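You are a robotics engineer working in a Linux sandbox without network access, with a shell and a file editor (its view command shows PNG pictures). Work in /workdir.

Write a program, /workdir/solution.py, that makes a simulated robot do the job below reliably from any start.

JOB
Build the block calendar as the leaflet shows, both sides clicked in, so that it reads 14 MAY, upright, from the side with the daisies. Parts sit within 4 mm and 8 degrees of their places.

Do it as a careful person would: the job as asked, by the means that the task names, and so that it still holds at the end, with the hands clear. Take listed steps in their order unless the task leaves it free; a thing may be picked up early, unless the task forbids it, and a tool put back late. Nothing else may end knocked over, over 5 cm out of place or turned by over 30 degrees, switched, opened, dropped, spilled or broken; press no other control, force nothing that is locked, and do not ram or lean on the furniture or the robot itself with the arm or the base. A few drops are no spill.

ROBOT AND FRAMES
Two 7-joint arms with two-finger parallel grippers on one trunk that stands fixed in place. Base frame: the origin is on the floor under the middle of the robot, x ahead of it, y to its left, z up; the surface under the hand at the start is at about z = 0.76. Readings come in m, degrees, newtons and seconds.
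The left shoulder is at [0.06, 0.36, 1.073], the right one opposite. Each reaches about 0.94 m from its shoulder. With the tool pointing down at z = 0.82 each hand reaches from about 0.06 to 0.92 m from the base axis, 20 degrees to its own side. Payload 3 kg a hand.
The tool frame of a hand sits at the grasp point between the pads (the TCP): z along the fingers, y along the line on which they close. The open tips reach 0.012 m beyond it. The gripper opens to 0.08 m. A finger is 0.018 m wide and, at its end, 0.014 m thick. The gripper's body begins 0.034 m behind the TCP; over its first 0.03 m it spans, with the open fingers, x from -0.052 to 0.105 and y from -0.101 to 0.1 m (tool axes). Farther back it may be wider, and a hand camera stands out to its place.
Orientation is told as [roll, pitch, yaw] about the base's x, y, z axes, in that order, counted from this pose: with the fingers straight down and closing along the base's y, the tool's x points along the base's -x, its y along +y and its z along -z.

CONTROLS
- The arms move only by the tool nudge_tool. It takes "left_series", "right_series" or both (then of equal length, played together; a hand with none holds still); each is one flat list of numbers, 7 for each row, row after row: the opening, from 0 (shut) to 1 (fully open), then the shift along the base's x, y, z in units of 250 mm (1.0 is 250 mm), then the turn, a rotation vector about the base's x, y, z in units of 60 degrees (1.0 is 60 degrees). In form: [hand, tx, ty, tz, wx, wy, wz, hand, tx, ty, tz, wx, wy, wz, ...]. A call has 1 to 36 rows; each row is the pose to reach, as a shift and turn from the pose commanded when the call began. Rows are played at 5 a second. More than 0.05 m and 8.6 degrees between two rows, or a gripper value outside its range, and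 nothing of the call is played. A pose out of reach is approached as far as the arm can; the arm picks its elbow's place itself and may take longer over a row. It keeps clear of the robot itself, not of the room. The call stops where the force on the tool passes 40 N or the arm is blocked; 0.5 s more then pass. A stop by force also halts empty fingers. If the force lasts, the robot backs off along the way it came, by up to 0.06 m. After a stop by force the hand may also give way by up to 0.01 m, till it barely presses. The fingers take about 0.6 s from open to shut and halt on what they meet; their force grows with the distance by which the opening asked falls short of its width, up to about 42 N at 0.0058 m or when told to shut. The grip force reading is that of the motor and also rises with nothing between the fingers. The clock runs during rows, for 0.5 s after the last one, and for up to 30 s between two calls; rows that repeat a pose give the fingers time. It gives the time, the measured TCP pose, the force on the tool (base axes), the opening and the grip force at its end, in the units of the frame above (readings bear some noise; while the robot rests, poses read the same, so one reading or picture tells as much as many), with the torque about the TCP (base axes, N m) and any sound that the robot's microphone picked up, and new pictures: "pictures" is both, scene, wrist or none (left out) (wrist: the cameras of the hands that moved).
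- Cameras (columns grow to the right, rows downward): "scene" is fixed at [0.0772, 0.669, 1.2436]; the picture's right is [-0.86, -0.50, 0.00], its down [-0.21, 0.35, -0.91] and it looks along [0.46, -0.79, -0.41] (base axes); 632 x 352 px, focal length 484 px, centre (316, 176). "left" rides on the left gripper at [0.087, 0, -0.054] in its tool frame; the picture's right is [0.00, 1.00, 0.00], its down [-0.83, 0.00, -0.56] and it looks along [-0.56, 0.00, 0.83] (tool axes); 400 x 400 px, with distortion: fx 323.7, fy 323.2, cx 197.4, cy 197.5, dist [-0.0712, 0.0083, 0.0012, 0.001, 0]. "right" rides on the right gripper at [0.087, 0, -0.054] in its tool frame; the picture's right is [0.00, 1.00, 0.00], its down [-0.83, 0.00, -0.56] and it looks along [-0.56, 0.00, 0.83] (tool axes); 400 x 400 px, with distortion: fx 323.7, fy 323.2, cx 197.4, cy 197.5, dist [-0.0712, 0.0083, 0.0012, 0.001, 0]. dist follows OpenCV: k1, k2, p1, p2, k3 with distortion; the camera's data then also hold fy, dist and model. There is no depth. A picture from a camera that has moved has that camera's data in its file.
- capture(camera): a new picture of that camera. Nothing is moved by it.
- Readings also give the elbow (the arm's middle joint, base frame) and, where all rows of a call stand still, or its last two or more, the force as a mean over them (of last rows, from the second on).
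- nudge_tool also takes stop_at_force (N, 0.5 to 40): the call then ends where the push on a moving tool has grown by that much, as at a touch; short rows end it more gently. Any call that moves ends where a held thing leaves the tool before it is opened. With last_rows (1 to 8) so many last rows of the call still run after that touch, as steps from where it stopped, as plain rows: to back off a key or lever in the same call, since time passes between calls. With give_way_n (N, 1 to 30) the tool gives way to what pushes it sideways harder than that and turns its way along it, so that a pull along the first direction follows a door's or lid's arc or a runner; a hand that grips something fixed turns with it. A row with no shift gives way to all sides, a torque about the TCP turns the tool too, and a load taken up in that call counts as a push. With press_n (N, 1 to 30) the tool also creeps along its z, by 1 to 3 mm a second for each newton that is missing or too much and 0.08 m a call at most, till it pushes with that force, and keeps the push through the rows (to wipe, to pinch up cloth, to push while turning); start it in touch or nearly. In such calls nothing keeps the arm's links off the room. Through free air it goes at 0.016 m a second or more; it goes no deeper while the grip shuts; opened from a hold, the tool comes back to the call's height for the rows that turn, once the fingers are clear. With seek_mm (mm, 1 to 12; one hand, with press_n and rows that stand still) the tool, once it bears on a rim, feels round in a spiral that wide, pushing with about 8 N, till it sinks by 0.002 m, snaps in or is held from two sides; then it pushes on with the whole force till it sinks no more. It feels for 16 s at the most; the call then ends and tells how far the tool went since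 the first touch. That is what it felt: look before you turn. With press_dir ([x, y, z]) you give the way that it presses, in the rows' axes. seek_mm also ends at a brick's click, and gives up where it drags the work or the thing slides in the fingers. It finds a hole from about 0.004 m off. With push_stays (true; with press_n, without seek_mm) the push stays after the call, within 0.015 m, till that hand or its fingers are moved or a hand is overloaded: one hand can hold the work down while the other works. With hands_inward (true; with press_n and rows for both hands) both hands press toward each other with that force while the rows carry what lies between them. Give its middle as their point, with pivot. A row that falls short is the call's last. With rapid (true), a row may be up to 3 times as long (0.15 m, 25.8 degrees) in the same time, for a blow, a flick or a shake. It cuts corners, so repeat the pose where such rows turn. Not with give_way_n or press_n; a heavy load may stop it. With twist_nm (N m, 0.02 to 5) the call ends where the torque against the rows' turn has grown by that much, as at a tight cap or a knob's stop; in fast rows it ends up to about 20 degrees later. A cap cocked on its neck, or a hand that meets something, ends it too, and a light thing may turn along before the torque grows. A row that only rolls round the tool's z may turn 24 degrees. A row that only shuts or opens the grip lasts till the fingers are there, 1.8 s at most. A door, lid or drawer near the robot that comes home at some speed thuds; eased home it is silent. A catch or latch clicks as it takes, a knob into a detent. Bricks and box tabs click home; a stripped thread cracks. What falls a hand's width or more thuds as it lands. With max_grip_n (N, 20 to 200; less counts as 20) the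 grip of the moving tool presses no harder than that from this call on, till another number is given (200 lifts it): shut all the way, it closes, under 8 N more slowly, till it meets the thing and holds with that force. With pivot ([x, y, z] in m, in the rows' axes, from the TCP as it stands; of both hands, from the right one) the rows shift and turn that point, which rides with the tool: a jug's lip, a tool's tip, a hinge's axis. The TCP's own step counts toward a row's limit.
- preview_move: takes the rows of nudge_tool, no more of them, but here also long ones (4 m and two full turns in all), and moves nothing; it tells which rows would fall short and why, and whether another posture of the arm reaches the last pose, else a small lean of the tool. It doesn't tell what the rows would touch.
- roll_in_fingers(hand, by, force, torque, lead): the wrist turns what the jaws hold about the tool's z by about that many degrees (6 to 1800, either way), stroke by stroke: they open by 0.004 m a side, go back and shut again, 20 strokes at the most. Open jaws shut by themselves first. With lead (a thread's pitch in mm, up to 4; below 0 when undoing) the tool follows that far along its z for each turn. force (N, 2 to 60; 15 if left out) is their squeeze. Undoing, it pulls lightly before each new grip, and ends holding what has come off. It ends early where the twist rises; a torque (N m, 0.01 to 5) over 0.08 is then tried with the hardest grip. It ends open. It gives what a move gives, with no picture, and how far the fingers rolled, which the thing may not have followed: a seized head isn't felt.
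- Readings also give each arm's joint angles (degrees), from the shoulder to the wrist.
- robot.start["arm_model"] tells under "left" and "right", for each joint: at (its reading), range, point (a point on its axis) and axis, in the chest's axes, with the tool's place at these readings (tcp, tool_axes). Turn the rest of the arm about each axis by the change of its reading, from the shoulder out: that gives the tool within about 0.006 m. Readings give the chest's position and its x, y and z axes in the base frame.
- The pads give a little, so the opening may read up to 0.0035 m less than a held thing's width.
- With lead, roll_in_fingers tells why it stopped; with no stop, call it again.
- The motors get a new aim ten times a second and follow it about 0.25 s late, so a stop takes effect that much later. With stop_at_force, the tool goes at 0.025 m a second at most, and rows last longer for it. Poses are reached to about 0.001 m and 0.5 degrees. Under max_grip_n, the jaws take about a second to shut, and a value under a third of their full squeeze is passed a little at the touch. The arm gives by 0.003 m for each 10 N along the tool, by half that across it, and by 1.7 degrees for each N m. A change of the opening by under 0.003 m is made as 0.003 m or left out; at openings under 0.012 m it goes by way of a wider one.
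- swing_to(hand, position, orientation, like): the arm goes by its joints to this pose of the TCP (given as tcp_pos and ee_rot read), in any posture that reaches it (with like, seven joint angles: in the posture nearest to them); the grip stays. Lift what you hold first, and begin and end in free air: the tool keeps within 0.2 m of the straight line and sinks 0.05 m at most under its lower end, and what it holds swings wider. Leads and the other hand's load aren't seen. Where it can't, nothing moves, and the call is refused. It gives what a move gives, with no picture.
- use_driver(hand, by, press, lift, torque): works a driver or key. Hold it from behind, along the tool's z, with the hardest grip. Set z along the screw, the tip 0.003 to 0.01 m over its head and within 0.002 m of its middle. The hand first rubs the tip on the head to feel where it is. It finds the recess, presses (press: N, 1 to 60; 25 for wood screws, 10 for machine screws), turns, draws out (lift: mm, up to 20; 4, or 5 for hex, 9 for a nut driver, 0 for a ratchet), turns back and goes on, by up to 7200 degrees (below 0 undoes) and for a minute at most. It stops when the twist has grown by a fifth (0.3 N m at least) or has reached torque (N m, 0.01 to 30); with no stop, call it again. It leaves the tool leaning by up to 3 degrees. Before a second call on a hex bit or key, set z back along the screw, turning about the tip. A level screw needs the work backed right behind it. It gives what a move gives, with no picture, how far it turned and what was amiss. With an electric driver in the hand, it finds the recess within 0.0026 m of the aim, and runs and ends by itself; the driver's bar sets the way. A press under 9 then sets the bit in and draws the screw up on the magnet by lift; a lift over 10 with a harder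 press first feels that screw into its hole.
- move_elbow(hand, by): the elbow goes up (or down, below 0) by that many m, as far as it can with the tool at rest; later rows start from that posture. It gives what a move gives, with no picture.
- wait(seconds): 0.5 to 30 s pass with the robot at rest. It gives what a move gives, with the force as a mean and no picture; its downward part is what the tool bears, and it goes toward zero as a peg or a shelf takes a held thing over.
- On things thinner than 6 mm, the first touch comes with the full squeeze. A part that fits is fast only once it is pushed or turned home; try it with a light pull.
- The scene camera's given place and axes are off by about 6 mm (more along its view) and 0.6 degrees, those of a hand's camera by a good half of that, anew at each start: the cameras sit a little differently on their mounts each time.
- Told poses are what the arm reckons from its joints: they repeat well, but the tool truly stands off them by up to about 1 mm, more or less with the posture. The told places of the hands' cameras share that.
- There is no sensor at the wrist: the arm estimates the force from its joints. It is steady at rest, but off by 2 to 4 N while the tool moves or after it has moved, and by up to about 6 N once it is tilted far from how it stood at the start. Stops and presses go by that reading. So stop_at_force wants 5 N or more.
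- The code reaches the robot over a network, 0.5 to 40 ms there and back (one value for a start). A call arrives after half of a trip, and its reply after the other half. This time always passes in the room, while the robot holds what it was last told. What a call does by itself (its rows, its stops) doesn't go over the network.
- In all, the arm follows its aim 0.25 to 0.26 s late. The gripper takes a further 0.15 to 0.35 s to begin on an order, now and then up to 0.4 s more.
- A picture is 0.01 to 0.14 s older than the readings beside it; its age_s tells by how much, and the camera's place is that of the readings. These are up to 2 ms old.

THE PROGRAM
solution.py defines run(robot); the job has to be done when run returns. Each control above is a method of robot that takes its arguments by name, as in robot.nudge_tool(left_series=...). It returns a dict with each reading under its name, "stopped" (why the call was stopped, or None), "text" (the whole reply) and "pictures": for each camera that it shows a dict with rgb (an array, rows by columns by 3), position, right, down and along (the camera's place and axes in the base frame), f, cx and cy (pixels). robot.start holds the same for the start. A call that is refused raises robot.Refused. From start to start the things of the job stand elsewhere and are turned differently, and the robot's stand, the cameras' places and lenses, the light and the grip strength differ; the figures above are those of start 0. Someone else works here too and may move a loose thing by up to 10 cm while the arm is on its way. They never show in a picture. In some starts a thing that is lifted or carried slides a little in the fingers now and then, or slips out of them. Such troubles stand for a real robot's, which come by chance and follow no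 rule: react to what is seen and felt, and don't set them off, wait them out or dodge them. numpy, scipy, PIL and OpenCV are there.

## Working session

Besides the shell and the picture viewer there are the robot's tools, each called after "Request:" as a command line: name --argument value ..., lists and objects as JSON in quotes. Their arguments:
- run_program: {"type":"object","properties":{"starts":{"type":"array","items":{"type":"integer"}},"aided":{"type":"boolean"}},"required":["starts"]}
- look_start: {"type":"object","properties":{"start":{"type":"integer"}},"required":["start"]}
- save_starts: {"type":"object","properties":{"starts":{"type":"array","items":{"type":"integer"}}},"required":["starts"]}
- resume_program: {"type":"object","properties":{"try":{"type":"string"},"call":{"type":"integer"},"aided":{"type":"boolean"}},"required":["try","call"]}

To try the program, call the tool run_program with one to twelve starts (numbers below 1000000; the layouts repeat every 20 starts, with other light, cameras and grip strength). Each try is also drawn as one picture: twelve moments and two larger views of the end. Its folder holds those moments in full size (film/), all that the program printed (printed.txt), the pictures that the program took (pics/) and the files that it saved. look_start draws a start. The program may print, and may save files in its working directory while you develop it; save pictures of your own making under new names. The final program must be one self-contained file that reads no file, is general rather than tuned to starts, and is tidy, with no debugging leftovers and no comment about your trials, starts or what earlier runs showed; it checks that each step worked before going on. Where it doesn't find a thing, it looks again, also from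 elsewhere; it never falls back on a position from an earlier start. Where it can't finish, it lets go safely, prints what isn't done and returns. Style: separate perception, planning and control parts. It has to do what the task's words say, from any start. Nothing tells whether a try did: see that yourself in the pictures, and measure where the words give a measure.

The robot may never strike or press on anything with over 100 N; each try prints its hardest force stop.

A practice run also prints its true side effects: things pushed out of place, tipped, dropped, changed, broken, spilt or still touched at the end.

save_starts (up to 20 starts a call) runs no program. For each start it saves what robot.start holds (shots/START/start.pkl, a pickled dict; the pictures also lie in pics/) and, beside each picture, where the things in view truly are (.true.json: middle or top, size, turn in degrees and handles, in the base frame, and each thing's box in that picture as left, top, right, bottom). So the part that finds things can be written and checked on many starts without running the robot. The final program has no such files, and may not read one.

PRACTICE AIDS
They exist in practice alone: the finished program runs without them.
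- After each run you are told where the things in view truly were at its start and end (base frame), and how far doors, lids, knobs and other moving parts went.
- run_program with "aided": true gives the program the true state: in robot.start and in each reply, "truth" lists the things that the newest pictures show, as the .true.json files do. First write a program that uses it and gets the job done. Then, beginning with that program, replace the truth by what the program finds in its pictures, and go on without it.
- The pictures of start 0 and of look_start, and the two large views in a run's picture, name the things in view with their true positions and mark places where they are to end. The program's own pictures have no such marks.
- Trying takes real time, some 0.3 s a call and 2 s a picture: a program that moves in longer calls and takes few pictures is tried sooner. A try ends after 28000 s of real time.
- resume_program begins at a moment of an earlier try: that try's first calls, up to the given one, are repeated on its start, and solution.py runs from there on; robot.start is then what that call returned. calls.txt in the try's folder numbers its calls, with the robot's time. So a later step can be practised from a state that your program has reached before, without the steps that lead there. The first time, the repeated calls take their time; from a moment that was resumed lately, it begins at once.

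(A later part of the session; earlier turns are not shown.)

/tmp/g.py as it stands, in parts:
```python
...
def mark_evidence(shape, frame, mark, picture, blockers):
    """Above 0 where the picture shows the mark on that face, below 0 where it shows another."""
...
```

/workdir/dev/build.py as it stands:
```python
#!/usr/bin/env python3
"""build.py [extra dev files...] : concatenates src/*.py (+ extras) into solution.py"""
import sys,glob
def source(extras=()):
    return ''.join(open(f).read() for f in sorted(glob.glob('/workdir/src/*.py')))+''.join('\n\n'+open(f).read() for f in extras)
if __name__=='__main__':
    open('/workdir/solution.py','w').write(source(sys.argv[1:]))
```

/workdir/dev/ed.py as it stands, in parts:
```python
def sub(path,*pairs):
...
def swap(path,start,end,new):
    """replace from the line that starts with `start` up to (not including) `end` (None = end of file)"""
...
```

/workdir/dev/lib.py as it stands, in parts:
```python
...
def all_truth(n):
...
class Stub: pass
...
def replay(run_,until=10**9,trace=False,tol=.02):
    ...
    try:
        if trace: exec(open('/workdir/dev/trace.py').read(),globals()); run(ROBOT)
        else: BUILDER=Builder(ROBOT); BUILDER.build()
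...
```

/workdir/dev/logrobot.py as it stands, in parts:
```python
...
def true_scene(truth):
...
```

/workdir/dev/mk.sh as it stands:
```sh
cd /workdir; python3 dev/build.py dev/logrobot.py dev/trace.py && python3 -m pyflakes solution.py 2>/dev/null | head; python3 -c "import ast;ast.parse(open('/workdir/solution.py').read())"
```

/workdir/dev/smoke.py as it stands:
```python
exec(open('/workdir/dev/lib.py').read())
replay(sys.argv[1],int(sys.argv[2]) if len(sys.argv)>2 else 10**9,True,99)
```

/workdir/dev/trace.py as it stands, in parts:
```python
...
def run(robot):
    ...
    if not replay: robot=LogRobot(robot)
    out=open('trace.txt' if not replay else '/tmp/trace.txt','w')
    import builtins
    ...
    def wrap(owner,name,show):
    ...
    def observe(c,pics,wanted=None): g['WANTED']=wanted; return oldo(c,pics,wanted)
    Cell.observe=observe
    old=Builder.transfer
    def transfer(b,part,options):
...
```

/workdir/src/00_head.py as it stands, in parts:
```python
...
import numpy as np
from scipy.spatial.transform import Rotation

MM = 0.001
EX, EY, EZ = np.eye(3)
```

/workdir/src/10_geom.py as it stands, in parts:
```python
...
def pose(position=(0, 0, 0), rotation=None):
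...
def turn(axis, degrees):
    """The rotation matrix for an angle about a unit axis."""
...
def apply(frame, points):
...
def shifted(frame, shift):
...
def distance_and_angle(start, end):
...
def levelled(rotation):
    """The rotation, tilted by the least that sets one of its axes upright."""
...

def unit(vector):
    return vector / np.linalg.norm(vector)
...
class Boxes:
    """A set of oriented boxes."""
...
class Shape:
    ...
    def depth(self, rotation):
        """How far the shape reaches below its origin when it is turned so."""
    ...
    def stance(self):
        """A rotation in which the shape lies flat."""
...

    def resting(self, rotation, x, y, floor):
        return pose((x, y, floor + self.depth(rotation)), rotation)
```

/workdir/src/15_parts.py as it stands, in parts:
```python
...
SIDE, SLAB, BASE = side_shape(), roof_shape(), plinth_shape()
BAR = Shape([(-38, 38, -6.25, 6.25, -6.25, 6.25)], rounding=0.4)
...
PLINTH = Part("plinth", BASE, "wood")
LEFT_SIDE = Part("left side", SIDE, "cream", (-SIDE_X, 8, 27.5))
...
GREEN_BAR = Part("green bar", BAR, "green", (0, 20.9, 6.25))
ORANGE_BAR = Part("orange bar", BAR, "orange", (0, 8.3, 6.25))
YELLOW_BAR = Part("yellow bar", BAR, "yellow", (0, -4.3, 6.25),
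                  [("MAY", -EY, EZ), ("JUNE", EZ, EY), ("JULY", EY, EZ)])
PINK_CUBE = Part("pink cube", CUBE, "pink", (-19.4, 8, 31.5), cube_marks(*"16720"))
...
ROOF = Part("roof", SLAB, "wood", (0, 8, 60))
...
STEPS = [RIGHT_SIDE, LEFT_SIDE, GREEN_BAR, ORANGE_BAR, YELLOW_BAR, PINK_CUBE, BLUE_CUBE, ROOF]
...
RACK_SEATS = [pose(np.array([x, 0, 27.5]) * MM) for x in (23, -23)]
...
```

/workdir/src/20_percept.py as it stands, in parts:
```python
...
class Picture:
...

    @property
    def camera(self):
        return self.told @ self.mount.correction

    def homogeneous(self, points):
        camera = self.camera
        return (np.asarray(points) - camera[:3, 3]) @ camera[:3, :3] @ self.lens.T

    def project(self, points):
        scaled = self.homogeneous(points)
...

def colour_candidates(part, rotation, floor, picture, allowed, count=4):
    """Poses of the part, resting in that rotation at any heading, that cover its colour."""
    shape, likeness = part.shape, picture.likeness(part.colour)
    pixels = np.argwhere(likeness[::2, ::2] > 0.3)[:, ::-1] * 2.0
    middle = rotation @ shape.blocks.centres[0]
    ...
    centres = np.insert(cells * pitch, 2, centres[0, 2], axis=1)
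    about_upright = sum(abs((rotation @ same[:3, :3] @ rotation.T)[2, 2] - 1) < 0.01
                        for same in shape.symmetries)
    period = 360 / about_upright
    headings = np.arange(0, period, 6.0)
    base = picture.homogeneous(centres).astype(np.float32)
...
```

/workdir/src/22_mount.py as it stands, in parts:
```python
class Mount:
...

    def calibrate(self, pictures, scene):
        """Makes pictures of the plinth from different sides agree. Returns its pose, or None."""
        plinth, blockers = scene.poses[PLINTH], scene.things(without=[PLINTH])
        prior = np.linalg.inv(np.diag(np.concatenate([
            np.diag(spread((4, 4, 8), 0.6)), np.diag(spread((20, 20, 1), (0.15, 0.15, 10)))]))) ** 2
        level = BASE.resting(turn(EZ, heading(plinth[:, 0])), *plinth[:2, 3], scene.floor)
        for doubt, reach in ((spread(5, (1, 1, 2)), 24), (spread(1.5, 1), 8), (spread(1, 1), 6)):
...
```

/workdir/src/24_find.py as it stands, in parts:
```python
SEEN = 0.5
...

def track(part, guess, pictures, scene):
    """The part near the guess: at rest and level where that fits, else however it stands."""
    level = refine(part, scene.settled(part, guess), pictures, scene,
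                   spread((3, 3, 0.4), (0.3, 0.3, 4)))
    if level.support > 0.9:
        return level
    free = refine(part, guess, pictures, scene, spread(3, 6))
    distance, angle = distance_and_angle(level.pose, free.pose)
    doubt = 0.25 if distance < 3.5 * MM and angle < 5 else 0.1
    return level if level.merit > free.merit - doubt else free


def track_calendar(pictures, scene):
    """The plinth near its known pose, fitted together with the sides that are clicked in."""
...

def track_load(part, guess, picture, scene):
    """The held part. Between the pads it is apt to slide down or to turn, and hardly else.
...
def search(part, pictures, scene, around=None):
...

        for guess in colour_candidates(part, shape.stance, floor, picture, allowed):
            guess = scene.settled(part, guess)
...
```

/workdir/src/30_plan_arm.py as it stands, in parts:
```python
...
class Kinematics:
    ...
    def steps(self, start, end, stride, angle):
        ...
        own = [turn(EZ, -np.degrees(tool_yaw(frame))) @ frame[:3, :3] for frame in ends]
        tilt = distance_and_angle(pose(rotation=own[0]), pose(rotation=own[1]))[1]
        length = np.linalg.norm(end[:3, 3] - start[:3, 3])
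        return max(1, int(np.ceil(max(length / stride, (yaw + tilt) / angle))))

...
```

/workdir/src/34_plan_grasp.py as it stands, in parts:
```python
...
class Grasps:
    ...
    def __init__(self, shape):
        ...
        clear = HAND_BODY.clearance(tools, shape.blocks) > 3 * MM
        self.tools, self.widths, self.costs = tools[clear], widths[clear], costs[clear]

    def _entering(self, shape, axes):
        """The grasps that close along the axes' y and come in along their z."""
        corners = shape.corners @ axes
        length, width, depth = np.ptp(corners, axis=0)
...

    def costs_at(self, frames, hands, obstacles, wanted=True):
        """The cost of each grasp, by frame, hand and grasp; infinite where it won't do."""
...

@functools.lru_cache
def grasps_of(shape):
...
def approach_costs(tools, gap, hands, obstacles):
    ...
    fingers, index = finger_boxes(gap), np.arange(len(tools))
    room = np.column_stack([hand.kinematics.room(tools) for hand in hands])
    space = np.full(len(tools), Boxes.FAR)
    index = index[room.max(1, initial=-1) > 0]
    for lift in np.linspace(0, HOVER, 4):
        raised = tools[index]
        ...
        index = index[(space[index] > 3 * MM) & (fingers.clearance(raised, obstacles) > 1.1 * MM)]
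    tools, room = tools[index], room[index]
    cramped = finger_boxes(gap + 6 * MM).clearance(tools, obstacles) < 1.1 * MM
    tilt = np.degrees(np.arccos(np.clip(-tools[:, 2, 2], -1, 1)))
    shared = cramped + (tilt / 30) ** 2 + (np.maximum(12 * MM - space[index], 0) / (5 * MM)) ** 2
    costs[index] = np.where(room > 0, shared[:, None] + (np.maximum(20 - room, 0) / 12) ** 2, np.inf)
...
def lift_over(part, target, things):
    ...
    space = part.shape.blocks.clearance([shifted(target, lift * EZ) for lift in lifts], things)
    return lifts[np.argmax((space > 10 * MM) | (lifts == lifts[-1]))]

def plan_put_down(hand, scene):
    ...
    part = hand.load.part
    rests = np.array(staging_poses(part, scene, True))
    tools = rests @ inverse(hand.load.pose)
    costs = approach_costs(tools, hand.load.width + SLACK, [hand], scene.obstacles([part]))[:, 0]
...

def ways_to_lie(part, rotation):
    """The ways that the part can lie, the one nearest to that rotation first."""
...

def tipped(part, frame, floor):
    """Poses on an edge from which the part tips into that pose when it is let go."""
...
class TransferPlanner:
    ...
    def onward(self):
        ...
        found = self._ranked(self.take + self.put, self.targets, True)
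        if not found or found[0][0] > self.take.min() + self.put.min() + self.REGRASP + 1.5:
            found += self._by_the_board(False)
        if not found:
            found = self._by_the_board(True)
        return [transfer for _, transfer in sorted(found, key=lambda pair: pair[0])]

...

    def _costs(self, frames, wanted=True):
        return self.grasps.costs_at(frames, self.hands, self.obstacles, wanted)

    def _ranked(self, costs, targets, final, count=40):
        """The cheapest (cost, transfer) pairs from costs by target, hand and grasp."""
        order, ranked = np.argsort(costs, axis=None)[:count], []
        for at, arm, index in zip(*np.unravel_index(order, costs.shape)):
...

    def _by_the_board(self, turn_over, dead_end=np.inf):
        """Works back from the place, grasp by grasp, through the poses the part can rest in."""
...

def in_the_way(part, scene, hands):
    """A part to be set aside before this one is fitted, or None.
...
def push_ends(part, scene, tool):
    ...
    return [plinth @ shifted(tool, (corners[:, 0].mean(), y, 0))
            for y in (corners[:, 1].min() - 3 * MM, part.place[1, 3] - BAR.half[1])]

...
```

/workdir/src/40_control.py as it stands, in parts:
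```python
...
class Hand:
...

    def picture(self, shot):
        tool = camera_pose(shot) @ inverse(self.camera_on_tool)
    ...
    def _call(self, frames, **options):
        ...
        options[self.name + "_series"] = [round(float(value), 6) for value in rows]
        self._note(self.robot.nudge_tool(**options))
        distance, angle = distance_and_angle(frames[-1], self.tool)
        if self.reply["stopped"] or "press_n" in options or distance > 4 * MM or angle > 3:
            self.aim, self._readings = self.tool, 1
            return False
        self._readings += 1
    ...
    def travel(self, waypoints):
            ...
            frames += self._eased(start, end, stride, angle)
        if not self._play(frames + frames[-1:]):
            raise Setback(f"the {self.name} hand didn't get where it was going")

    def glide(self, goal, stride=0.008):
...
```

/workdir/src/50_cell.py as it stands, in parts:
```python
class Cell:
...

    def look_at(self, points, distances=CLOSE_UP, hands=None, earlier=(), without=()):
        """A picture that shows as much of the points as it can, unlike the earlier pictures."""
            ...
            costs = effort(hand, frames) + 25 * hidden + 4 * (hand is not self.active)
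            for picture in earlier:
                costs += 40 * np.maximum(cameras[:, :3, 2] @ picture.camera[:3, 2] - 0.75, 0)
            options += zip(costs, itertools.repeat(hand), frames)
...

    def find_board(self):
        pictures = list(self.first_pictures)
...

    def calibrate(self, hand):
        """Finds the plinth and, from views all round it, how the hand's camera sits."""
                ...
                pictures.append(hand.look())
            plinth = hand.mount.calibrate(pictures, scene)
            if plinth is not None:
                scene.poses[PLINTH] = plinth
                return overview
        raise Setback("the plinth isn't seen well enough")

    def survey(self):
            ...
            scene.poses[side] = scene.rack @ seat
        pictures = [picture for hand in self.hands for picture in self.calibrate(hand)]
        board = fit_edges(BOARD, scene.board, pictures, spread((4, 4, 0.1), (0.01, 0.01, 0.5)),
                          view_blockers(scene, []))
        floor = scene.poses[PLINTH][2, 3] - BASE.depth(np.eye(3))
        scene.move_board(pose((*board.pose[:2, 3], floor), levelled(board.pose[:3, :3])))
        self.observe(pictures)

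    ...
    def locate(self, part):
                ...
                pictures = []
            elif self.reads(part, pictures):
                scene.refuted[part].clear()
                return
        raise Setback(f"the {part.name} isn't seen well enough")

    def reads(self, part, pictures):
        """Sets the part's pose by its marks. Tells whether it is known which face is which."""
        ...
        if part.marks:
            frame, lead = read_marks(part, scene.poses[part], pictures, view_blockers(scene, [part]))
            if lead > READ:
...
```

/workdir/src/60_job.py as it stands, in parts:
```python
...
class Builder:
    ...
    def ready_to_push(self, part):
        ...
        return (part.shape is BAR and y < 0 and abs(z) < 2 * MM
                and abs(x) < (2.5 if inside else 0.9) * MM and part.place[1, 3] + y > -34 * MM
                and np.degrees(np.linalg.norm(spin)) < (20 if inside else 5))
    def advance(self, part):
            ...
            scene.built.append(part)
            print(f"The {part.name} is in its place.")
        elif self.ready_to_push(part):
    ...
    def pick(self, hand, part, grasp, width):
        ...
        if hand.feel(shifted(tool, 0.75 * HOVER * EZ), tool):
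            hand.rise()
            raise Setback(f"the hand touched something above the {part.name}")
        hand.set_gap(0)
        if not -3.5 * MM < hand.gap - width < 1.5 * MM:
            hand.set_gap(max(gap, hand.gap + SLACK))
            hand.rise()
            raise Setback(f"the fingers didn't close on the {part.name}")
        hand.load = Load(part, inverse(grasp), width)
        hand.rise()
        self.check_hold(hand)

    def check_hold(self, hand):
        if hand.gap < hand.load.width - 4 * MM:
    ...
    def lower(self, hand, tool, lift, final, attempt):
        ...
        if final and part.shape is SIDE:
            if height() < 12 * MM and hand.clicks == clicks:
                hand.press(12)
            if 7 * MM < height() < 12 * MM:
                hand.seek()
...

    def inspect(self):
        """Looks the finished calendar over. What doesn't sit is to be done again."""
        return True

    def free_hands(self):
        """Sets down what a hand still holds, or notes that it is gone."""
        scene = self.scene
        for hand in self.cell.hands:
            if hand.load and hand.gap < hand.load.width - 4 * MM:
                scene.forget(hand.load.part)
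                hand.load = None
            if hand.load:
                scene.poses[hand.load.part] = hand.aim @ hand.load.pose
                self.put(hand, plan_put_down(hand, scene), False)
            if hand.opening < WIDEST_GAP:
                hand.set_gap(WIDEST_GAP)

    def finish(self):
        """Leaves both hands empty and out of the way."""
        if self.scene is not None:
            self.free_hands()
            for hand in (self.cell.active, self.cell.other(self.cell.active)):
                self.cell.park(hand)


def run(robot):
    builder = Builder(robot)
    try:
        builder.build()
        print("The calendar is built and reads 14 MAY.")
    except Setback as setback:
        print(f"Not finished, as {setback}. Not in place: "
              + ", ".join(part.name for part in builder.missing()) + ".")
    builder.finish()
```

View /workdir/runs/018_start4/film.png

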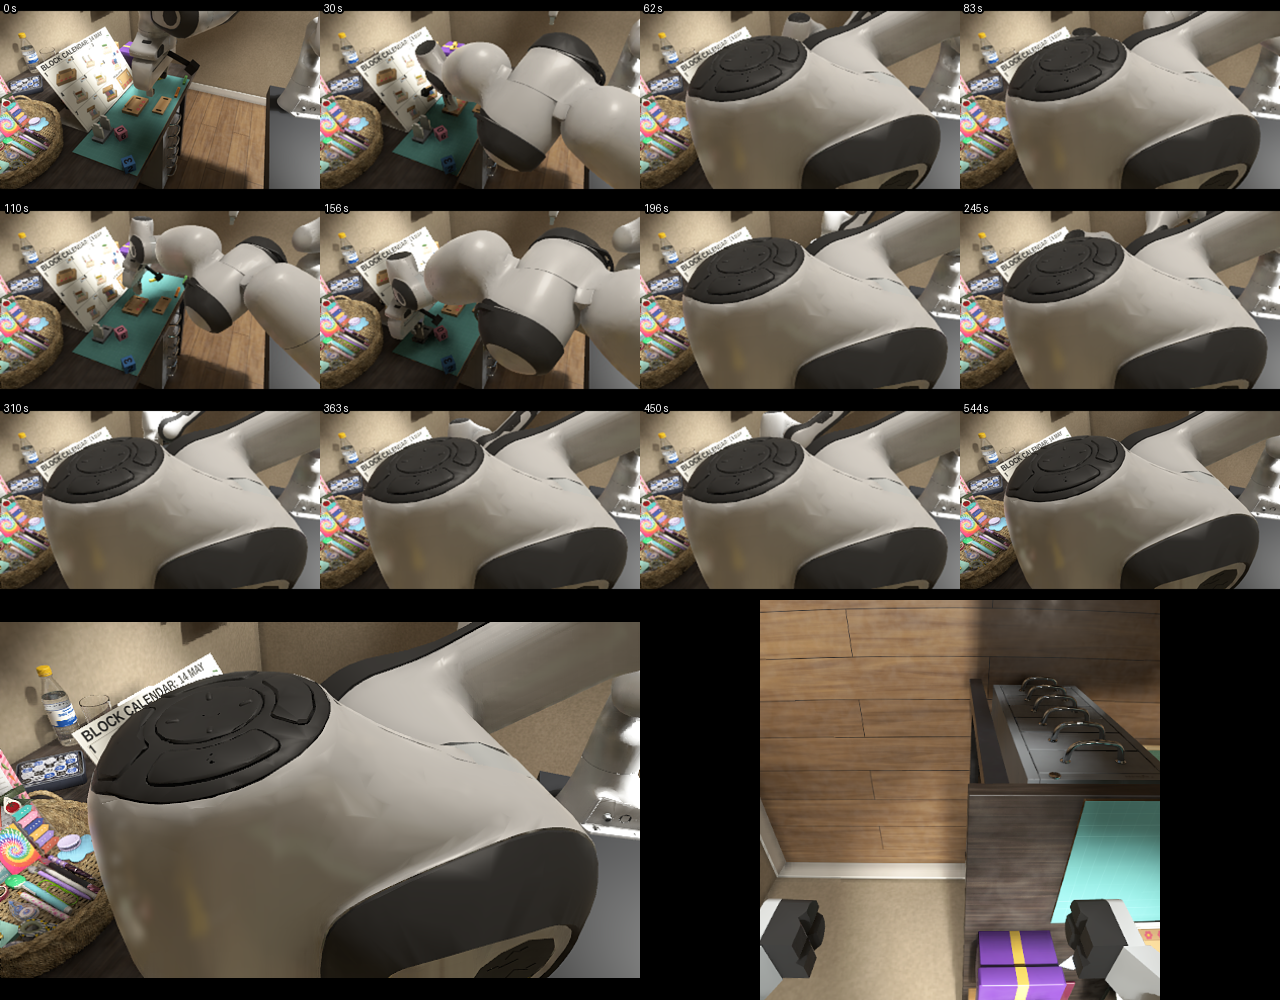

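```bash
cd /workdir && cat > dev/tr.py <<'E'
#!/usr/bin/env python3
"""compact view of a trace: tr.py RUN [from [to]] [-a]"""
import sys,re,glob
a=[x for x in sys.argv[1:] if x[0]!='-']; run=glob.glob('/workdir/runs/'+a[0]+'/trace.txt')[0] if a[0]!='tmp' else '/tmp/trace.txt'
lo=int(a[1]) if len(a)>1 else 0; hi=int(a[2]) if len(a)>2 else 10**9
for l in open(run):
    n=int(re.match(r'\[(\d+)',l)[1]); l=re.sub(r' \d+s\]',']',l.rstrip(),1)
    if not lo<=n<=hi: continue
    m=re.search(r' s(\d\.\d+) c(\d\.\d+)',l)
    if '-a' not in sys.argv:
        if m and 'track_load' not in l and float(m[1])>.72 and float(m[2])>.6:
            d=re.search(r' d (.*)',l)
            if 'search' in l and n<46 or d and max(abs(float(v)) for v in d[1].split())<2.5: continue
        if 'feel' in l and 'False' in l or 'set_gap' in l or 'is in its' in l: continue
        if 'read_marks' in l and float(l.split('lead ')[1].split()[0])>.25: continue
    print(l[:150])
E
cat runs/018_start19/printed.txt | tail -3; free -m | head -2; python3 dev/tr.py 018_start4
```

```text
[209] Trying again: the pink cube slipped out.
[223] Trying again: the left hand didn't get where it was going.
               total        used        free      shared  buff/cache   available
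Mem:            3984         311        3659          13         231        3673
[23] calibrate True 0.8 2.7 -4.8 -0.3 0.4 -0.0
[43] calibrate True 4.3 -1.8 -0.2 -0.0 0.2 0.1
[45] sits right side False off -219.6 30.6 -1.7 0.0 0.0 -0.0
[45] TRANSFER right side left w8 [ 0. -0. 27.] [0.763 0.137 0.834] yaw -0 tilt 8 -> [ 0.733 -0.083  0.836] yaw -0 tilt 8 True
[57] track_load right side s0.82 c0.93 v0.96 n36 d(tool) -0.0 -0.5 -0.1 -0.1 -0.1 -0.1
[58] feel left True z 0.8444 err 0.3 -0.1 8.8 -0.2 -0.1 -0.1 F [0.9, -0.4, 1.0]
[59] feel left True z 0.8442 err 0.2 -0.5 34.8 0.0 0.0 0.0 F [0.8, 0.3, 1.8]
[61] feel left True z 0.8367 err 0.1 0.8 35.3 -0.0 0.0 0.7 F [1.6, -1.6, -0.1]
[61] seek () {} z 0.8367 F [1.6, -1.6, -0.1]  stopped in row 4 (left hand): the force on the tool changed by as much as was asked; the c
[62] feel left True z 0.8352 err 0.6 0.2 33.5 0.2 -0.8 0.0 F [1.1, -1.9, 2.2] snap
[68] track_calendar s0.97 c1.32 v1.17 n70 d 0.8 3.9 0.1 -0.0 0.0 -0.4
[68] sits right side True off 0.1 -0.6 0.0 -0.0 0.0 -0.4
[70] sits left side False off -176.3 27.5 -2.6 0.0 0.0 0.2
[70] TRANSFER left side left w8 [ 0.  0. 26.] [0.763 0.183 0.833] yaw -0 tilt 0 -> [0.735 0.006 0.836] yaw -0 tilt 0 True
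[80] track_load left side s0.82 c0.85 v0.95 n35 d(tool) 0.1 -0.5 -0.1 0.0 0.5 -0.2
[81] feel left True z 0.8434 err 0.3 0.2 8.6 -0.2 -0.0 0.0 F [1.4, 1.2, -0.1]
[82] feel left True z 0.8432 err 0.3 -0.3 34.8 -0.0 -0.0 0.1 F [1.5, 1.1, -0.3]
[83] seek () {} z 0.8352 F [1.3, 1.0, 1.1] snap stopped in row 3 (left hand): it sank and bears again, or is held from two sides; the comm
[90] track left side s0.70 c0.94 v1.00 n16 d 0.5 -0.1 -0.2 -0.0 0.0 -0.5
[90] sits left side True off 0.5 0.2 0.0 0.1 -0.1 0.1
[92] track green bar s1.00 c1.00 v1.00 n24 d -0.2 -0.1 -0.3 -0.7 8.7 -0.1
[92] sits green bar False off 291.4 -162.0 -15.6 0.0 -0.0 6.8
[92] TRANSFER green bar right w12 [-1.  0.  9.] [ 0.582 -0.326  0.781] yaw 96 tilt 8 -> [ 0.702 -0.036  0.797] yaw 89 tilt 8 True
[103] track_load green bar s1.00 c0.95 v1.00 n19 d(tool) 0.1 0.1 0.7 -0.0 0.2 -0.0
[110] sits green bar False off -0.0 -46.7 0.0 0.0 -0.1 -0.1
[122] sits green bar True off 0.5 -1.0 -0.1 -0.1 -0.1 -0.1
[124] track orange bar s1.00 c0.96 v1.00 n19 d -1.0 0.0 -0.9 -0.7 6.0 0.1
[124] sits orange bar False off 173.1 -147.5 -15.6 -0.1 -0.1 6.0
[124] TRANSFER orange bar right w12 [-1.  0.  9.] [ 0.586 -0.208  0.781] yaw 95 tilt 8 -> [ 0.702 -0.037  0.797] yaw 89 tilt 8 True
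[134] track_load orange bar s0.96 c0.92 v1.00 n19 d(tool) 0.2 0.0 0.9 -0.1 -0.2 0.1
[141] sits orange bar False off -0.1 -34.7 0.0 0.0 0.1 -0.2
[143] search orange bar s0.74 c0.97 v1.00 n34 at [ 0.701 -0.036  0.789]
[153] sits orange bar True off 0.5 0.2 -0.1 -0.0 0.0 -0.1
[155] sits yellow bar False off 240.5 7.8 -14.6 -5.3 -9.3 140.5
[155] TRANSFER yellow bar right w76 [ 0. -6. 10.] [ 0.731 -0.279  0.783] yaw 140 tilt 7 -> [ 0.696 -0.035  0.797] yaw -1 tilt 15 True
[157] track yellow bar s1.00 c0.99 v1.00 n36 d -0.6 0.8 -1.3 6.4 5.4 -0.0
[157] >> Trying again: the yellow bar isn't where it was.
[158] sits yellow bar False off 239.8 7.2 -15.9 0.1 0.2 140.8
[158] TRANSFER yellow bar right w12 [0. 0. 8.] [ 0.726 -0.276  0.78 ] yaw 50 tilt 0 -> [ 0.653 -0.23   0.78 ] yaw 0 tilt 0 False
[160] read_marks yellow bar lead 0.24 turned 0
[168] track_load yellow bar s0.94 c0.83 v0.95 n19 d(tool) 0.0 -0.0 -0.3 0.0 -0.2 0.0
[175] sits yellow bar False off 195.3 -66.5 -15.8 0.0 0.1 90.7
[175] TRANSFER yellow bar right w12 [1. 0. 9.] [ 0.654 -0.23   0.781] yaw 180 tilt 8 -> [ 0.702 -0.037  0.797] yaw 89 tilt 8 True
[186] track_load yellow bar s0.80 c0.95 v1.00 n19 d(tool) 0.2 0.0 1.4 -0.1 -0.2 0.0
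[193] read_marks yellow bar lead 0.20 turned 0
[193] sits yellow bar False off 1.6 -21.6 0.0 0.1 -0.1 0.0
[193] TRANSFER yellow bar right w12 [-3.  0.  9.] [ 0.701 -0.034  0.797] yaw 89 tilt 8 -> [ 0.702 -0.033  0.797] yaw 89 tilt 8 True
[195] read_marks yellow bar lead 0.19 turned 0
[203] track_load yellow bar s0.96 c0.94 v1.00 n19 d(tool) 0.3 0.0 0.7 0.1 1.2 0.0
[210] read_marks yellow bar lead 0.24 turned 0
[210] sits yellow bar False off -0.3 -21.5 0.2 0.1 -0.0 -0.1
[222] search pink cube s0.83 c0.76 v0.20 n5 at [0.688 0.131 0.785]
[222] sits yellow bar True off 0.4 -1.2 0.2 -0.1 0.0 -0.5
[224] sits pink cube False off -155.9 -42.1 -28.5 -0.2 -0.0 -119.3
[224] TRANSFER pink cube right w38 [ 1.  0. 12.] [0.695 0.14  0.796] yaw -30 tilt 15 -> [ 0.735 -0.017  0.825] yaw 89 tilt 15 True
[234] track_load pink cube s0.98 c0.90 v1.00 n42 d(tool) 0.2 0.0 0.4 -0.1 0.6 0.1
[241] track_calendar s0.78 c0.59 v1.11 n66 d 0.2 1.3 -0.0 -0.1 -0.0 -0.2
[241] search blue cube s0.54 c0.77 v0.43 n4 at [0.612 0.248 0.785]
[241] sits pink cube True off -0.2 -0.9 0.3 0.1 -0.3 0.3
[243] sits blue cube False off -303.5 -138.0 -28.2 0.0 0.2 49.0
[243] TRANSFER blue cube left w38 [-0.  0. 11.] [0.603 0.252 0.796] yaw -42 tilt 8 -> [ 0.735 -0.054  0.824] yaw -91 tilt 8 True
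[254] track_load blue cube s0.95 c0.86 v1.00 n40 d(tool) -0.1 -0.5 -0.5 -0.0 0.4 -0.0
[255] feel left True z 0.8242 err 0.4 0.3 0.4 0.2 -0.1 0.0 F [-0.5, -0.8, 0.7]
[262] sits blue cube True off 0.0 0.3 0.1 0.1 0.0 0.3
[264] sits roof False off 55.8 -116.5 -71.2 0.0 -0.0 -0.4
[264] TRANSFER roof right w50 [-10.   0.  11.] [ 0.618 -0.1    0.781] yaw 90 tilt 15 -> [ 0.734 -0.044  0.852] yaw 90 tilt 15 True
[275] track_load roof s0.82 c0.86 v0.97 n80 d(tool) 0.1 -0.1 0.4 -0.2 -0.2 0.5
[282] sits roof True off -0.2 -0.5 -0.2 -0.1 -0.1 0.2
[282] >> The calendar is built and reads 14 MAY./workdir/dev/tr.py:7: DeprecationWarning: 'count' is passed as positional argument
  n=int(re.match(r'\[(\d+)',l)[1]); l=re.sub(r' \d+s\]',']',l.rstrip(),1)
```

```bash
cd /workdir && sed -i "s/l.rstrip(),1)/l.rstrip(),count=1)/" dev/tr.py && python3 - <<'E'
exec(open('dev/ed.py').read())
sub('00','from scipy.spatial.transform','from scipy.spatial import KDTree\nfrom scipy.spatial.transform')
sub('10','''def unit(vector):''','''def tilt(frame):
    """By how many degrees none of the frame's axes is upright."""
    return np.degrees(np.arccos(min(np.abs(frame[2, :3]).max(), 1.0)))


def unit(vector):''','''    def resting(self, rotation''','''    @property
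    def period(self):
        """After how many degrees about the vertical the lying shape looks the same."""
        ups = [self.stance @ same[:3, :3] @ self.stance[2] for same in self.symmetries]
        return 360 // sum(up[2] > 0.5 for up in ups)

    def resting(self, rotation''')
sub('30','''        tilt = distance_and_angle(''','''        lean = distance_and_angle(''','(yaw + tilt) / angle','(yaw + lean) / angle')
sub('20','''def colour_candidates(part, rotation, floor, picture, allowed, count=4):
    """Poses of the part, resting in that rotation at any heading, that cover its colour."""
    shape, likeness = part.shape, picture.likeness(part.colour)
''','''def colour_candidates(part, floor, picture, allowed, count=4):
    """Poses of the part, lying at that height at any heading, that cover its colour."""
    shape, likeness = part.shape, picture.likeness(part.colour)
    rotation, period = shape.stance, shape.period
''','''    about_upright = sum(abs((rotation @ same[:3, :3] @ rotation.T)[2, 2] - 1) < 0.01
                        for same in shape.symmetries)
    period = 360 / about_upright
''','')
sub('24','colour_candidates(part, shape.stance, floor','colour_candidates(part, floor')
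swap('24','def track(part','def track_calendar','''def track(part, guess, pictures, scene):
    """The part near the guess: at rest and level where that fits, else however it stands."""
    level = refine(part, scene.settled(part, guess), pictures, scene,
                   spread((3, 3, 0.4), (0.3, 0.3, 4)))
    if level.support > (0.68 if tilt(guess) < 2 else 0.85):
        return level
    free = refine(part, guess, pictures, scene, spread(3, 6))
    distance, angle = distance_and_angle(level.pose, free.pose)
    doubt = 0.25 if distance < 3.5 * MM and angle < 5 else 0.12
    return level if level.merit > free.merit - doubt else free


''')
sub('22','''    def calibrate(self, pictures, scene):
        """Makes pictures of the plinth from different sides agree. Returns its pose, or None."""''','''    def calibrate(self, pictures, scene, floor_doubt):
        """Makes pictures of the plinth from different sides agree. Returns its pose, or None."""''',
'''        prior = np.linalg.inv(np.diag(np.concatenate([
            np.diag(spread((4, 4, 8), 0.6)), np.diag(spread((20, 20, 1), (0.15, 0.15, 10)))]))) ** 2
''','''        doubts = spread((4, 4, 8), 0.6), spread((20, 20, floor_doubt / MM), (0.15, 0.15, 10))
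        prior = np.diag(np.concatenate([np.diag(doubt) for doubt in doubts]) ** -2)
''')
sub('50','''    def calibrate(self, hand):''','''    def calibrate(self, hand, floor_doubt):''','hand.mount.calibrate(pictures, scene)','hand.mount.calibrate(pictures, scene, floor_doubt)',
'''                scene.poses[PLINTH] = plinth
                return overview''','''                scene.poses[PLINTH] = plinth
                floor = plinth[2, 3] - BASE.depth(np.eye(3))
                scene.move_board(shifted(scene.board, (floor - scene.floor) * EZ))
                return overview''',
'''        pictures = [picture for hand in self.hands for picture in self.calibrate(hand)]
''','''        pictures = self.calibrate(self.hands[0], 1 * MM) + self.calibrate(self.hands[1], 0.2 * MM)
''','''        floor = scene.poses[PLINTH][2, 3] - BASE.depth(np.eye(3))
        scene.move_board(pose((*board.pose[:2, 3], floor), levelled(board.pose[:3, :3])))
''','''        scene.move_board(pose((*board.pose[:2, 3], scene.floor), levelled(board.pose[:3, :3])))
''')
sub('50','''            elif self.reads(part, pictures):
                scene.refuted[part].clear()
                return
''','''            elif self._sure_of(part, pictures):
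                scene.refuted[part].clear()
                return
''','''    def reads(self, part, pictures):''','''    def _sure_of(self, part, pictures):
        """A part that seems to lean is believed only when seen so from two sides."""
        scene = self.scene
        if tilt(scene.poses[part]) > 2:
            if len(pictures) < 2:
                return False
            sighting = track(part, scene.poses[part], pictures, scene)
            if sighting.merit > SEEN:
                scene.poses[part] = sighting.pose
        return self.reads(part, pictures)

    def reads(self, part, pictures):''')
# planner
sub('34','''        self.tools, self.widths, self.costs = tools[clear], widths[clear], costs[clear]
''','''        self.tools, self.widths, self.costs = tools[clear], widths[clear], costs[clear]
        self.symmetries = np.array(shape.symmetries)
        twins = (self.symmetries[:, None] @ self.tools).reshape(len(self.symmetries), -1, 16)
        self.twins = KDTree(self.tools.reshape(-1, 16)).query(twins)[1]
''')
swap('34','    def costs_at','@functools.lru_cache','''    def costs_at(self, frames, hands, obstacles):
        """The cost of each grasp, by frame, hand and grasp; infinite where it won't do."""
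        tools = np.asarray(frames)[:, None] @ self.tools
        costs = np.full((len(frames), len(hands), len(self.tools)), np.inf, np.float32)
        upright = (tools[..., 2, 2] < -0.4) & (np.abs(tools[..., 2, 1]) < 0.4)
        for width in np.unique(self.widths):
            at, grasp = np.nonzero(upright & (self.widths == width))
            costs[at, :, grasp] = approach_costs(tools[at, grasp], width + SLACK, hands, obstacles)
        return costs

    def any_way_round(self, frames, hands, obstacles):
        """The frames in all turns that keep the shape, and the grasps' costs at those."""
        costs = np.concatenate([self.costs_at([frame], hands, obstacles) for frame in frames])
        return ((np.asarray(frames)[:, None] @ self.symmetries).reshape(-1, 4, 4),
                costs[:, :, self.twins].swapaxes(1, 2).reshape(-1, *costs.shape[1:]))


''')
sub('34','''    tilt = np.degrees(np.arccos(np.clip(-tools[:, 2, 2], -1, 1)))
    shared = cramped + (tilt / 30) ** 2 +''','''    lean = np.degrees(np.arccos(np.clip(-tools[:, 2, 2], -1, 1)))
    shared = cramped + (lean / 30) ** 2 +''','''    room = np.column_stack([hand.kinematics.room(tools) for hand in hands])
    space = np.full(len(tools), Boxes.FAR)
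    index = index[room.max(1, initial=-1) > 0]
''','''    space = np.full(len(tools), Boxes.FAR)
''','''    tools, room = tools[index], room[index]
''','''    tools = tools[index]
    room = np.column_stack([hand.kinematics.room(tools) for hand in hands])
''','''    rests = np.array(staging_poses(part, scene, True))
''','''    rests = np.array([rest @ same for rest in staging_poses(part, scene)
                      for same in part.shape.symmetries])
''','(space > 10 * MM)','(space > 5 * MM)')
swap('34','def ways_to_lie','def tipped','''def staging_poses(part, scene):
    """Poses for the part to rest in between two grasps; a side may also stand in the rack."""
    shape = part.shape
    poses = [shape.resting(turn(EZ, angle) @ shape.stance, *spot[:2], scene.floor)
             for spot in free_spots(part, scene, 4) for angle in range(0, shape.period, 30)]
    if shape is SIDE:
        others = [frame[:3, 3] for other, frame in scene.poses.items() if other is not part]
        poses += [seat for seat in scene.rack @ np.array(RACK_SEATS)
                  if np.linalg.norm(others - seat[:3, 3], axis=1).min() > 0.03]
    return poses


''')
sub('34','''        if not found or found[0][0] > self.take.min() + self.put.min() + self.REGRASP + 1.5:
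            found += self._by_the_board(False)
        if not found:
            found = self._by_the_board(True)
''','''        if not found or found[0][0] > self.take.min() + self.put.min() + self.REGRASP + 1.5:
            found += self._by_the_board(False)
        if min(found, key=lambda pair: pair[0], default=[np.inf])[0] > 14:
            found += self._by_the_board(True)
''','''    def _costs(self, frames, wanted=True):
        return self.grasps.costs_at(frames, self.hands, self.obstacles, wanted)

''','')
swap('34','    def _by_the_board','def in_the_way','''    def _by_the_board(self, tipping, dead_end=np.inf):
        """Works back from the place, grasp by grasp, through the poses the part can rest in."""
        rests = staging_poses(self.part, self.scene)
        if not rests:
            return []
        edges = [(edge, index) for index, rest in enumerate(rests[:len(rests) // 2])
                 for edge in tipped(self.part, rest, self.scene.floor) if tipping]
        releases, costs = self.grasps.any_way_round(
            rests + [edge for edge, _ in edges], self.hands, self.obstacles)
        turns = len(self.grasps.symmetries)
        settles = np.add.outer(np.array([*range(len(rests)), *(index for _, index in edges)])
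                               * turns, np.arange(turns)).ravel()
        at_rest, to_go = costs[:len(rests) * turns], self.put.min(0)
        for _ in range(5):
            onward = np.minimum((at_rest + (self.grasps.costs + to_go)).min((1, 2)), dead_end)
            through = costs + np.float32(onward[settles, None, None] + self.REGRASP)
            to_go = np.minimum(to_go, through.min(0))
        return self._ranked(np.float32(self.take) + through, releases, False)


''')
sub('34','''        order, ranked = np.argsort(costs, axis=None)[:count], []''','''        order, ranked = np.argpartition(costs, count, axis=None)[:count], []''',
'''for y in (corners[:, 1].min() - 3 * MM, part.place[1, 3] - BAR.half[1])]''','''for y in (corners[:, 1].min() - 3 * MM, part.place[1, 3] - BAR.half[1] + 0.6 * MM)]''')
sub('40','''        self._note(self.robot.nudge_tool(**options))
''','''        try:
            self._note(self.robot.nudge_tool(**options))
        except self.robot.Refused as refusal:
            raise Setback(f"the {self.name} hand refused a move ({refusal})") from refusal
''','''        if not self._play(frames + frames[-1:]):
            raise''','''        if not self._play(frames + frames[-1:]):
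            self.check_hold()
            raise''','''    def picture(self, shot):''','''    @property
    def lost_load(self):
        return self.load is not None and self.gap < self.load.width - 4 * MM

    def check_hold(self):
        if self.lost_load:
            raise Setback(f"the {self.load.part.name} slipped out of the fingers")

    def picture(self, shot):''')
sub('60','''        hand.rise()
        self.check_hold(hand)

    def check_hold(self, hand):
        if hand.gap < hand.load.width - 4 * MM:
            raise Setback(f"the {hand.load.part.name} slipped out")
''','''        hand.rise(lift_over(part, scene.poses[part], scene.things([part])))
        hand.check_hold()
''','''        self.check_hold(hand)
        picture''','''        hand.check_hold()
        picture''','''        self.check_hold(hand)

        def height''','''        hand.check_hold()

        def height''','if hand.load and hand.gap < hand.load.width - 4 * MM:','if hand.lost_load:',
'''            if height() < 12 * MM and hand.clicks == clicks:
                hand.press(12)
''','''            for force in (12, 18):
                if 7 * MM < height() < 12 * MM:
                    hand.press(force)
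''','(2.5 if inside else 0.9)','(2.5 if inside else 0.8)')
swap('60','    def inspect','    def free_hands','''    def inspect(self):
        """Looks the finished calendar over from the daisies. What is amiss is to be done again."""
        cell, scene = self.cell, self.scene
        pictures = []
        for _ in range(3):
            pictures.append(cell.look_at_front(pictures))
            if PLINTH not in cell.observe(pictures[-1:]):
                cell.locate_calendar()
                pictures = []
                continue
            amiss = [part for part in STEPS if not self.looks_right(part, pictures)]
            if not amiss:
                return True
        if pictures:
            del scene.built[scene.built.index(amiss[0]):]
            scene.read.difference_update(amiss)
        raise Setback("the calendar doesn't look as the leaflet shows")

    def looks_right(self, part, pictures):
        """Tells whether the part is in its place and reads right, as far as it shows at all."""
        scene = self.scene
        if part in (GREEN_BAR, ORANGE_BAR):
            return True
        sighting = track(part, scene.poses[part], pictures, scene)
        if sighting.support < SEEN or sighting.colour < 0.3:
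            return False
        scene.poses[part] = sighting.pose
        blockers = view_blockers(scene, [part])
        return self.sits(part) and all(
            sum(mark_evidence(part.shape, sighting.pose, mark, picture, blockers)
                for picture in pictures) > 0 for mark in part.marks[:1])

''')
sub('50','''    def find_board(self):''','''    def look_at_front(self, earlier):
        """A picture that shows the calendar's date and month."""
        faces = np.array([(x, -13, z) for x in (-34, 0, 34) for z in (3, 20, 44)]) * MM
        return self.look_at(apply(self.scene.poses[PLINTH], faces), earlier=earlier,
                            facing=-self.scene.poses[PLINTH][:3, 1])

    def find_board(self):''','earlier=(), without=()):','earlier=(), without=(),\n                facing=None):',
'''            for picture in earlier:
                costs''','''            if facing is not None:
                costs += 60 * (cameras[:, :3, 2] @ facing)
            for picture in earlier:
                costs''')
sub('/workdir/dev/trace.py',"    old=Builder.transfer","""    wrap(Builder,'looks_right',lambda r,b,p,pics: '%s %s %s'%(p.name,r,[round(mark_evidence(p.shape,b.scene.poses[p],m,q,view_blockers(b.scene,[p])),2) for m in p.marks[:1] for q in pics]))
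    old=Builder.transfer""")
E
cat > /tmp/a.py <<'E'
exec(open('dev/lib.py').read())
import resource
r=Stub(); r.start=pickle.load(open('shots/19/start.pkl','rb')); H=[Hand(r,h) for h in('left','right')]
sc=true_scene(all_truth(19)+[t for t in all_truth(39) if 'side' not in t['name']])
print([(p.name,p.shape.period,len(grasps_of(p.shape).tools)) for p in (LEFT_SIDE,GREEN_BAR,PINK_CUBE,ROOF)])
def desc(tool): return 'y%.0f t%.0f'%(np.degrees(tool_yaw(tool)),np.degrees(np.arccos(-tool[2,2])))
def sim(part,T0):
    sc.built=STEPS[:STEPS.index(part)]; keep=dict(sc.poses)
    for p in sc.built: sc.poses[p]=sc.place(p)
    sc.poses[part]=T0; line=[]
    for hop in range(6):
        t=time.time(); T=TransferPlanner(part,sc,H,[]).onward(); t=time.time()-t
        if not T: line.append('NO PLAN'); break
        tr=T[0]; line.append('%s w%.0f %s->%s tip%.0f %.1fs'%(tr.hand.name[0],tr.width*1000,desc(sc.poses[part]@tr.grasp),desc(tr.target@tr.grasp),tilt(tr.target),t))
        if tr.final: break
        sc.poses[part]=sc.settled(part,tr.target)
    print(part.name,' | '.join(line)); sc.poses=keep
for part,rots in ((PINK_CUBE,[turn(EX,90),turn(EY,90),turn(EX,180)]),(YELLOW_BAR,[turn(EX,90),turn(EX,-90),turn(EX,180)]),(LEFT_SIDE,[turn(EY,90),turn(EZ,90)@turn(EY,90),turn(EZ,180)@turn(EY,90)])):
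    for R in rots:
        T=sc.poses[part]; xy=T[:2,3] if part is not LEFT_SIDE else (.62,.27)
        sim(part,part.shape.resting(T[:3,:3]@R,*xy,sc.floor))
print(resource.getrusage(resource.RUSAGE_SELF).ru_maxrss/1e3)
E
python3 /tmp/a.py
```

```text
[('left side', np.int64(360), 2536), ('green bar', np.int64(180), 2152), ('pink cube', np.int64(90), 3600), ('roof', np.int64(180), 2300)]
pink cube r w38 y7 t39->y-60 t51 tip0 1.9s | r w38 y30 t8->y90 t8 tip0 0.4s
pink cube l w38 y-83 t39->y-90 t51 tip0 1.8s
pink cube l w38 y-83 t44->y180 t26 tip20 6.6s | r w38 y180 t53->y90 t37 tip0 2.0s
yellow bar l w12 y10 t0->y-90 t0 tip0 4.8s | l w76 y-0 t30->y30 t40 tip20 5.0s | l w12 y-60 t8->y-90 t8 tip0 0.2s
yellow bar r w12 y10 t0->y90 t0 tip0 4.8s | l w76 y-0 t44->y-180 t46 tip0 1.9s
yellow bar r w12 y10 t0->y90 t0 tip0 4.8s | r w76 y-0 t30->y-0 t40 tip20 4.6s | l w76 y-0 t44->y-180 t46 tip0 1.8s
left side l w42 y-90 t0->y180 t0 tip0 2.7s | l w42 y-0 t37->y90 t53 tip0 0.4s
left side l w42 y0 t0->y180 t0 tip0 2.7s | l w42 y-0 t37->y90 t53 tip0 0.3s
left side l w42 y-90 t30->y90 t60 tip0 2.6s
284.804
```

```bash
cd /workdir && sh dev/mk.sh; python3 dev/smoke.py runs/018_start4; tail -3 /tmp/trace.txt | cut -c1-150
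```

```text
[56] Trying again: the left hand didn't get where it was going.
[56] diverged at 57: nudge_tool
[56 110s] _call left short | 0.2 -0.0 9.4 -0.2 -0.1 -0.2 q [17.9, 63.5, 30.3, 56.1, -35.8, 61.2, 47.5]
[56 110s] >> Trying again: the left hand didn't get where it was going.
[56 110s] >> diverged at 57: nudge_tool
```

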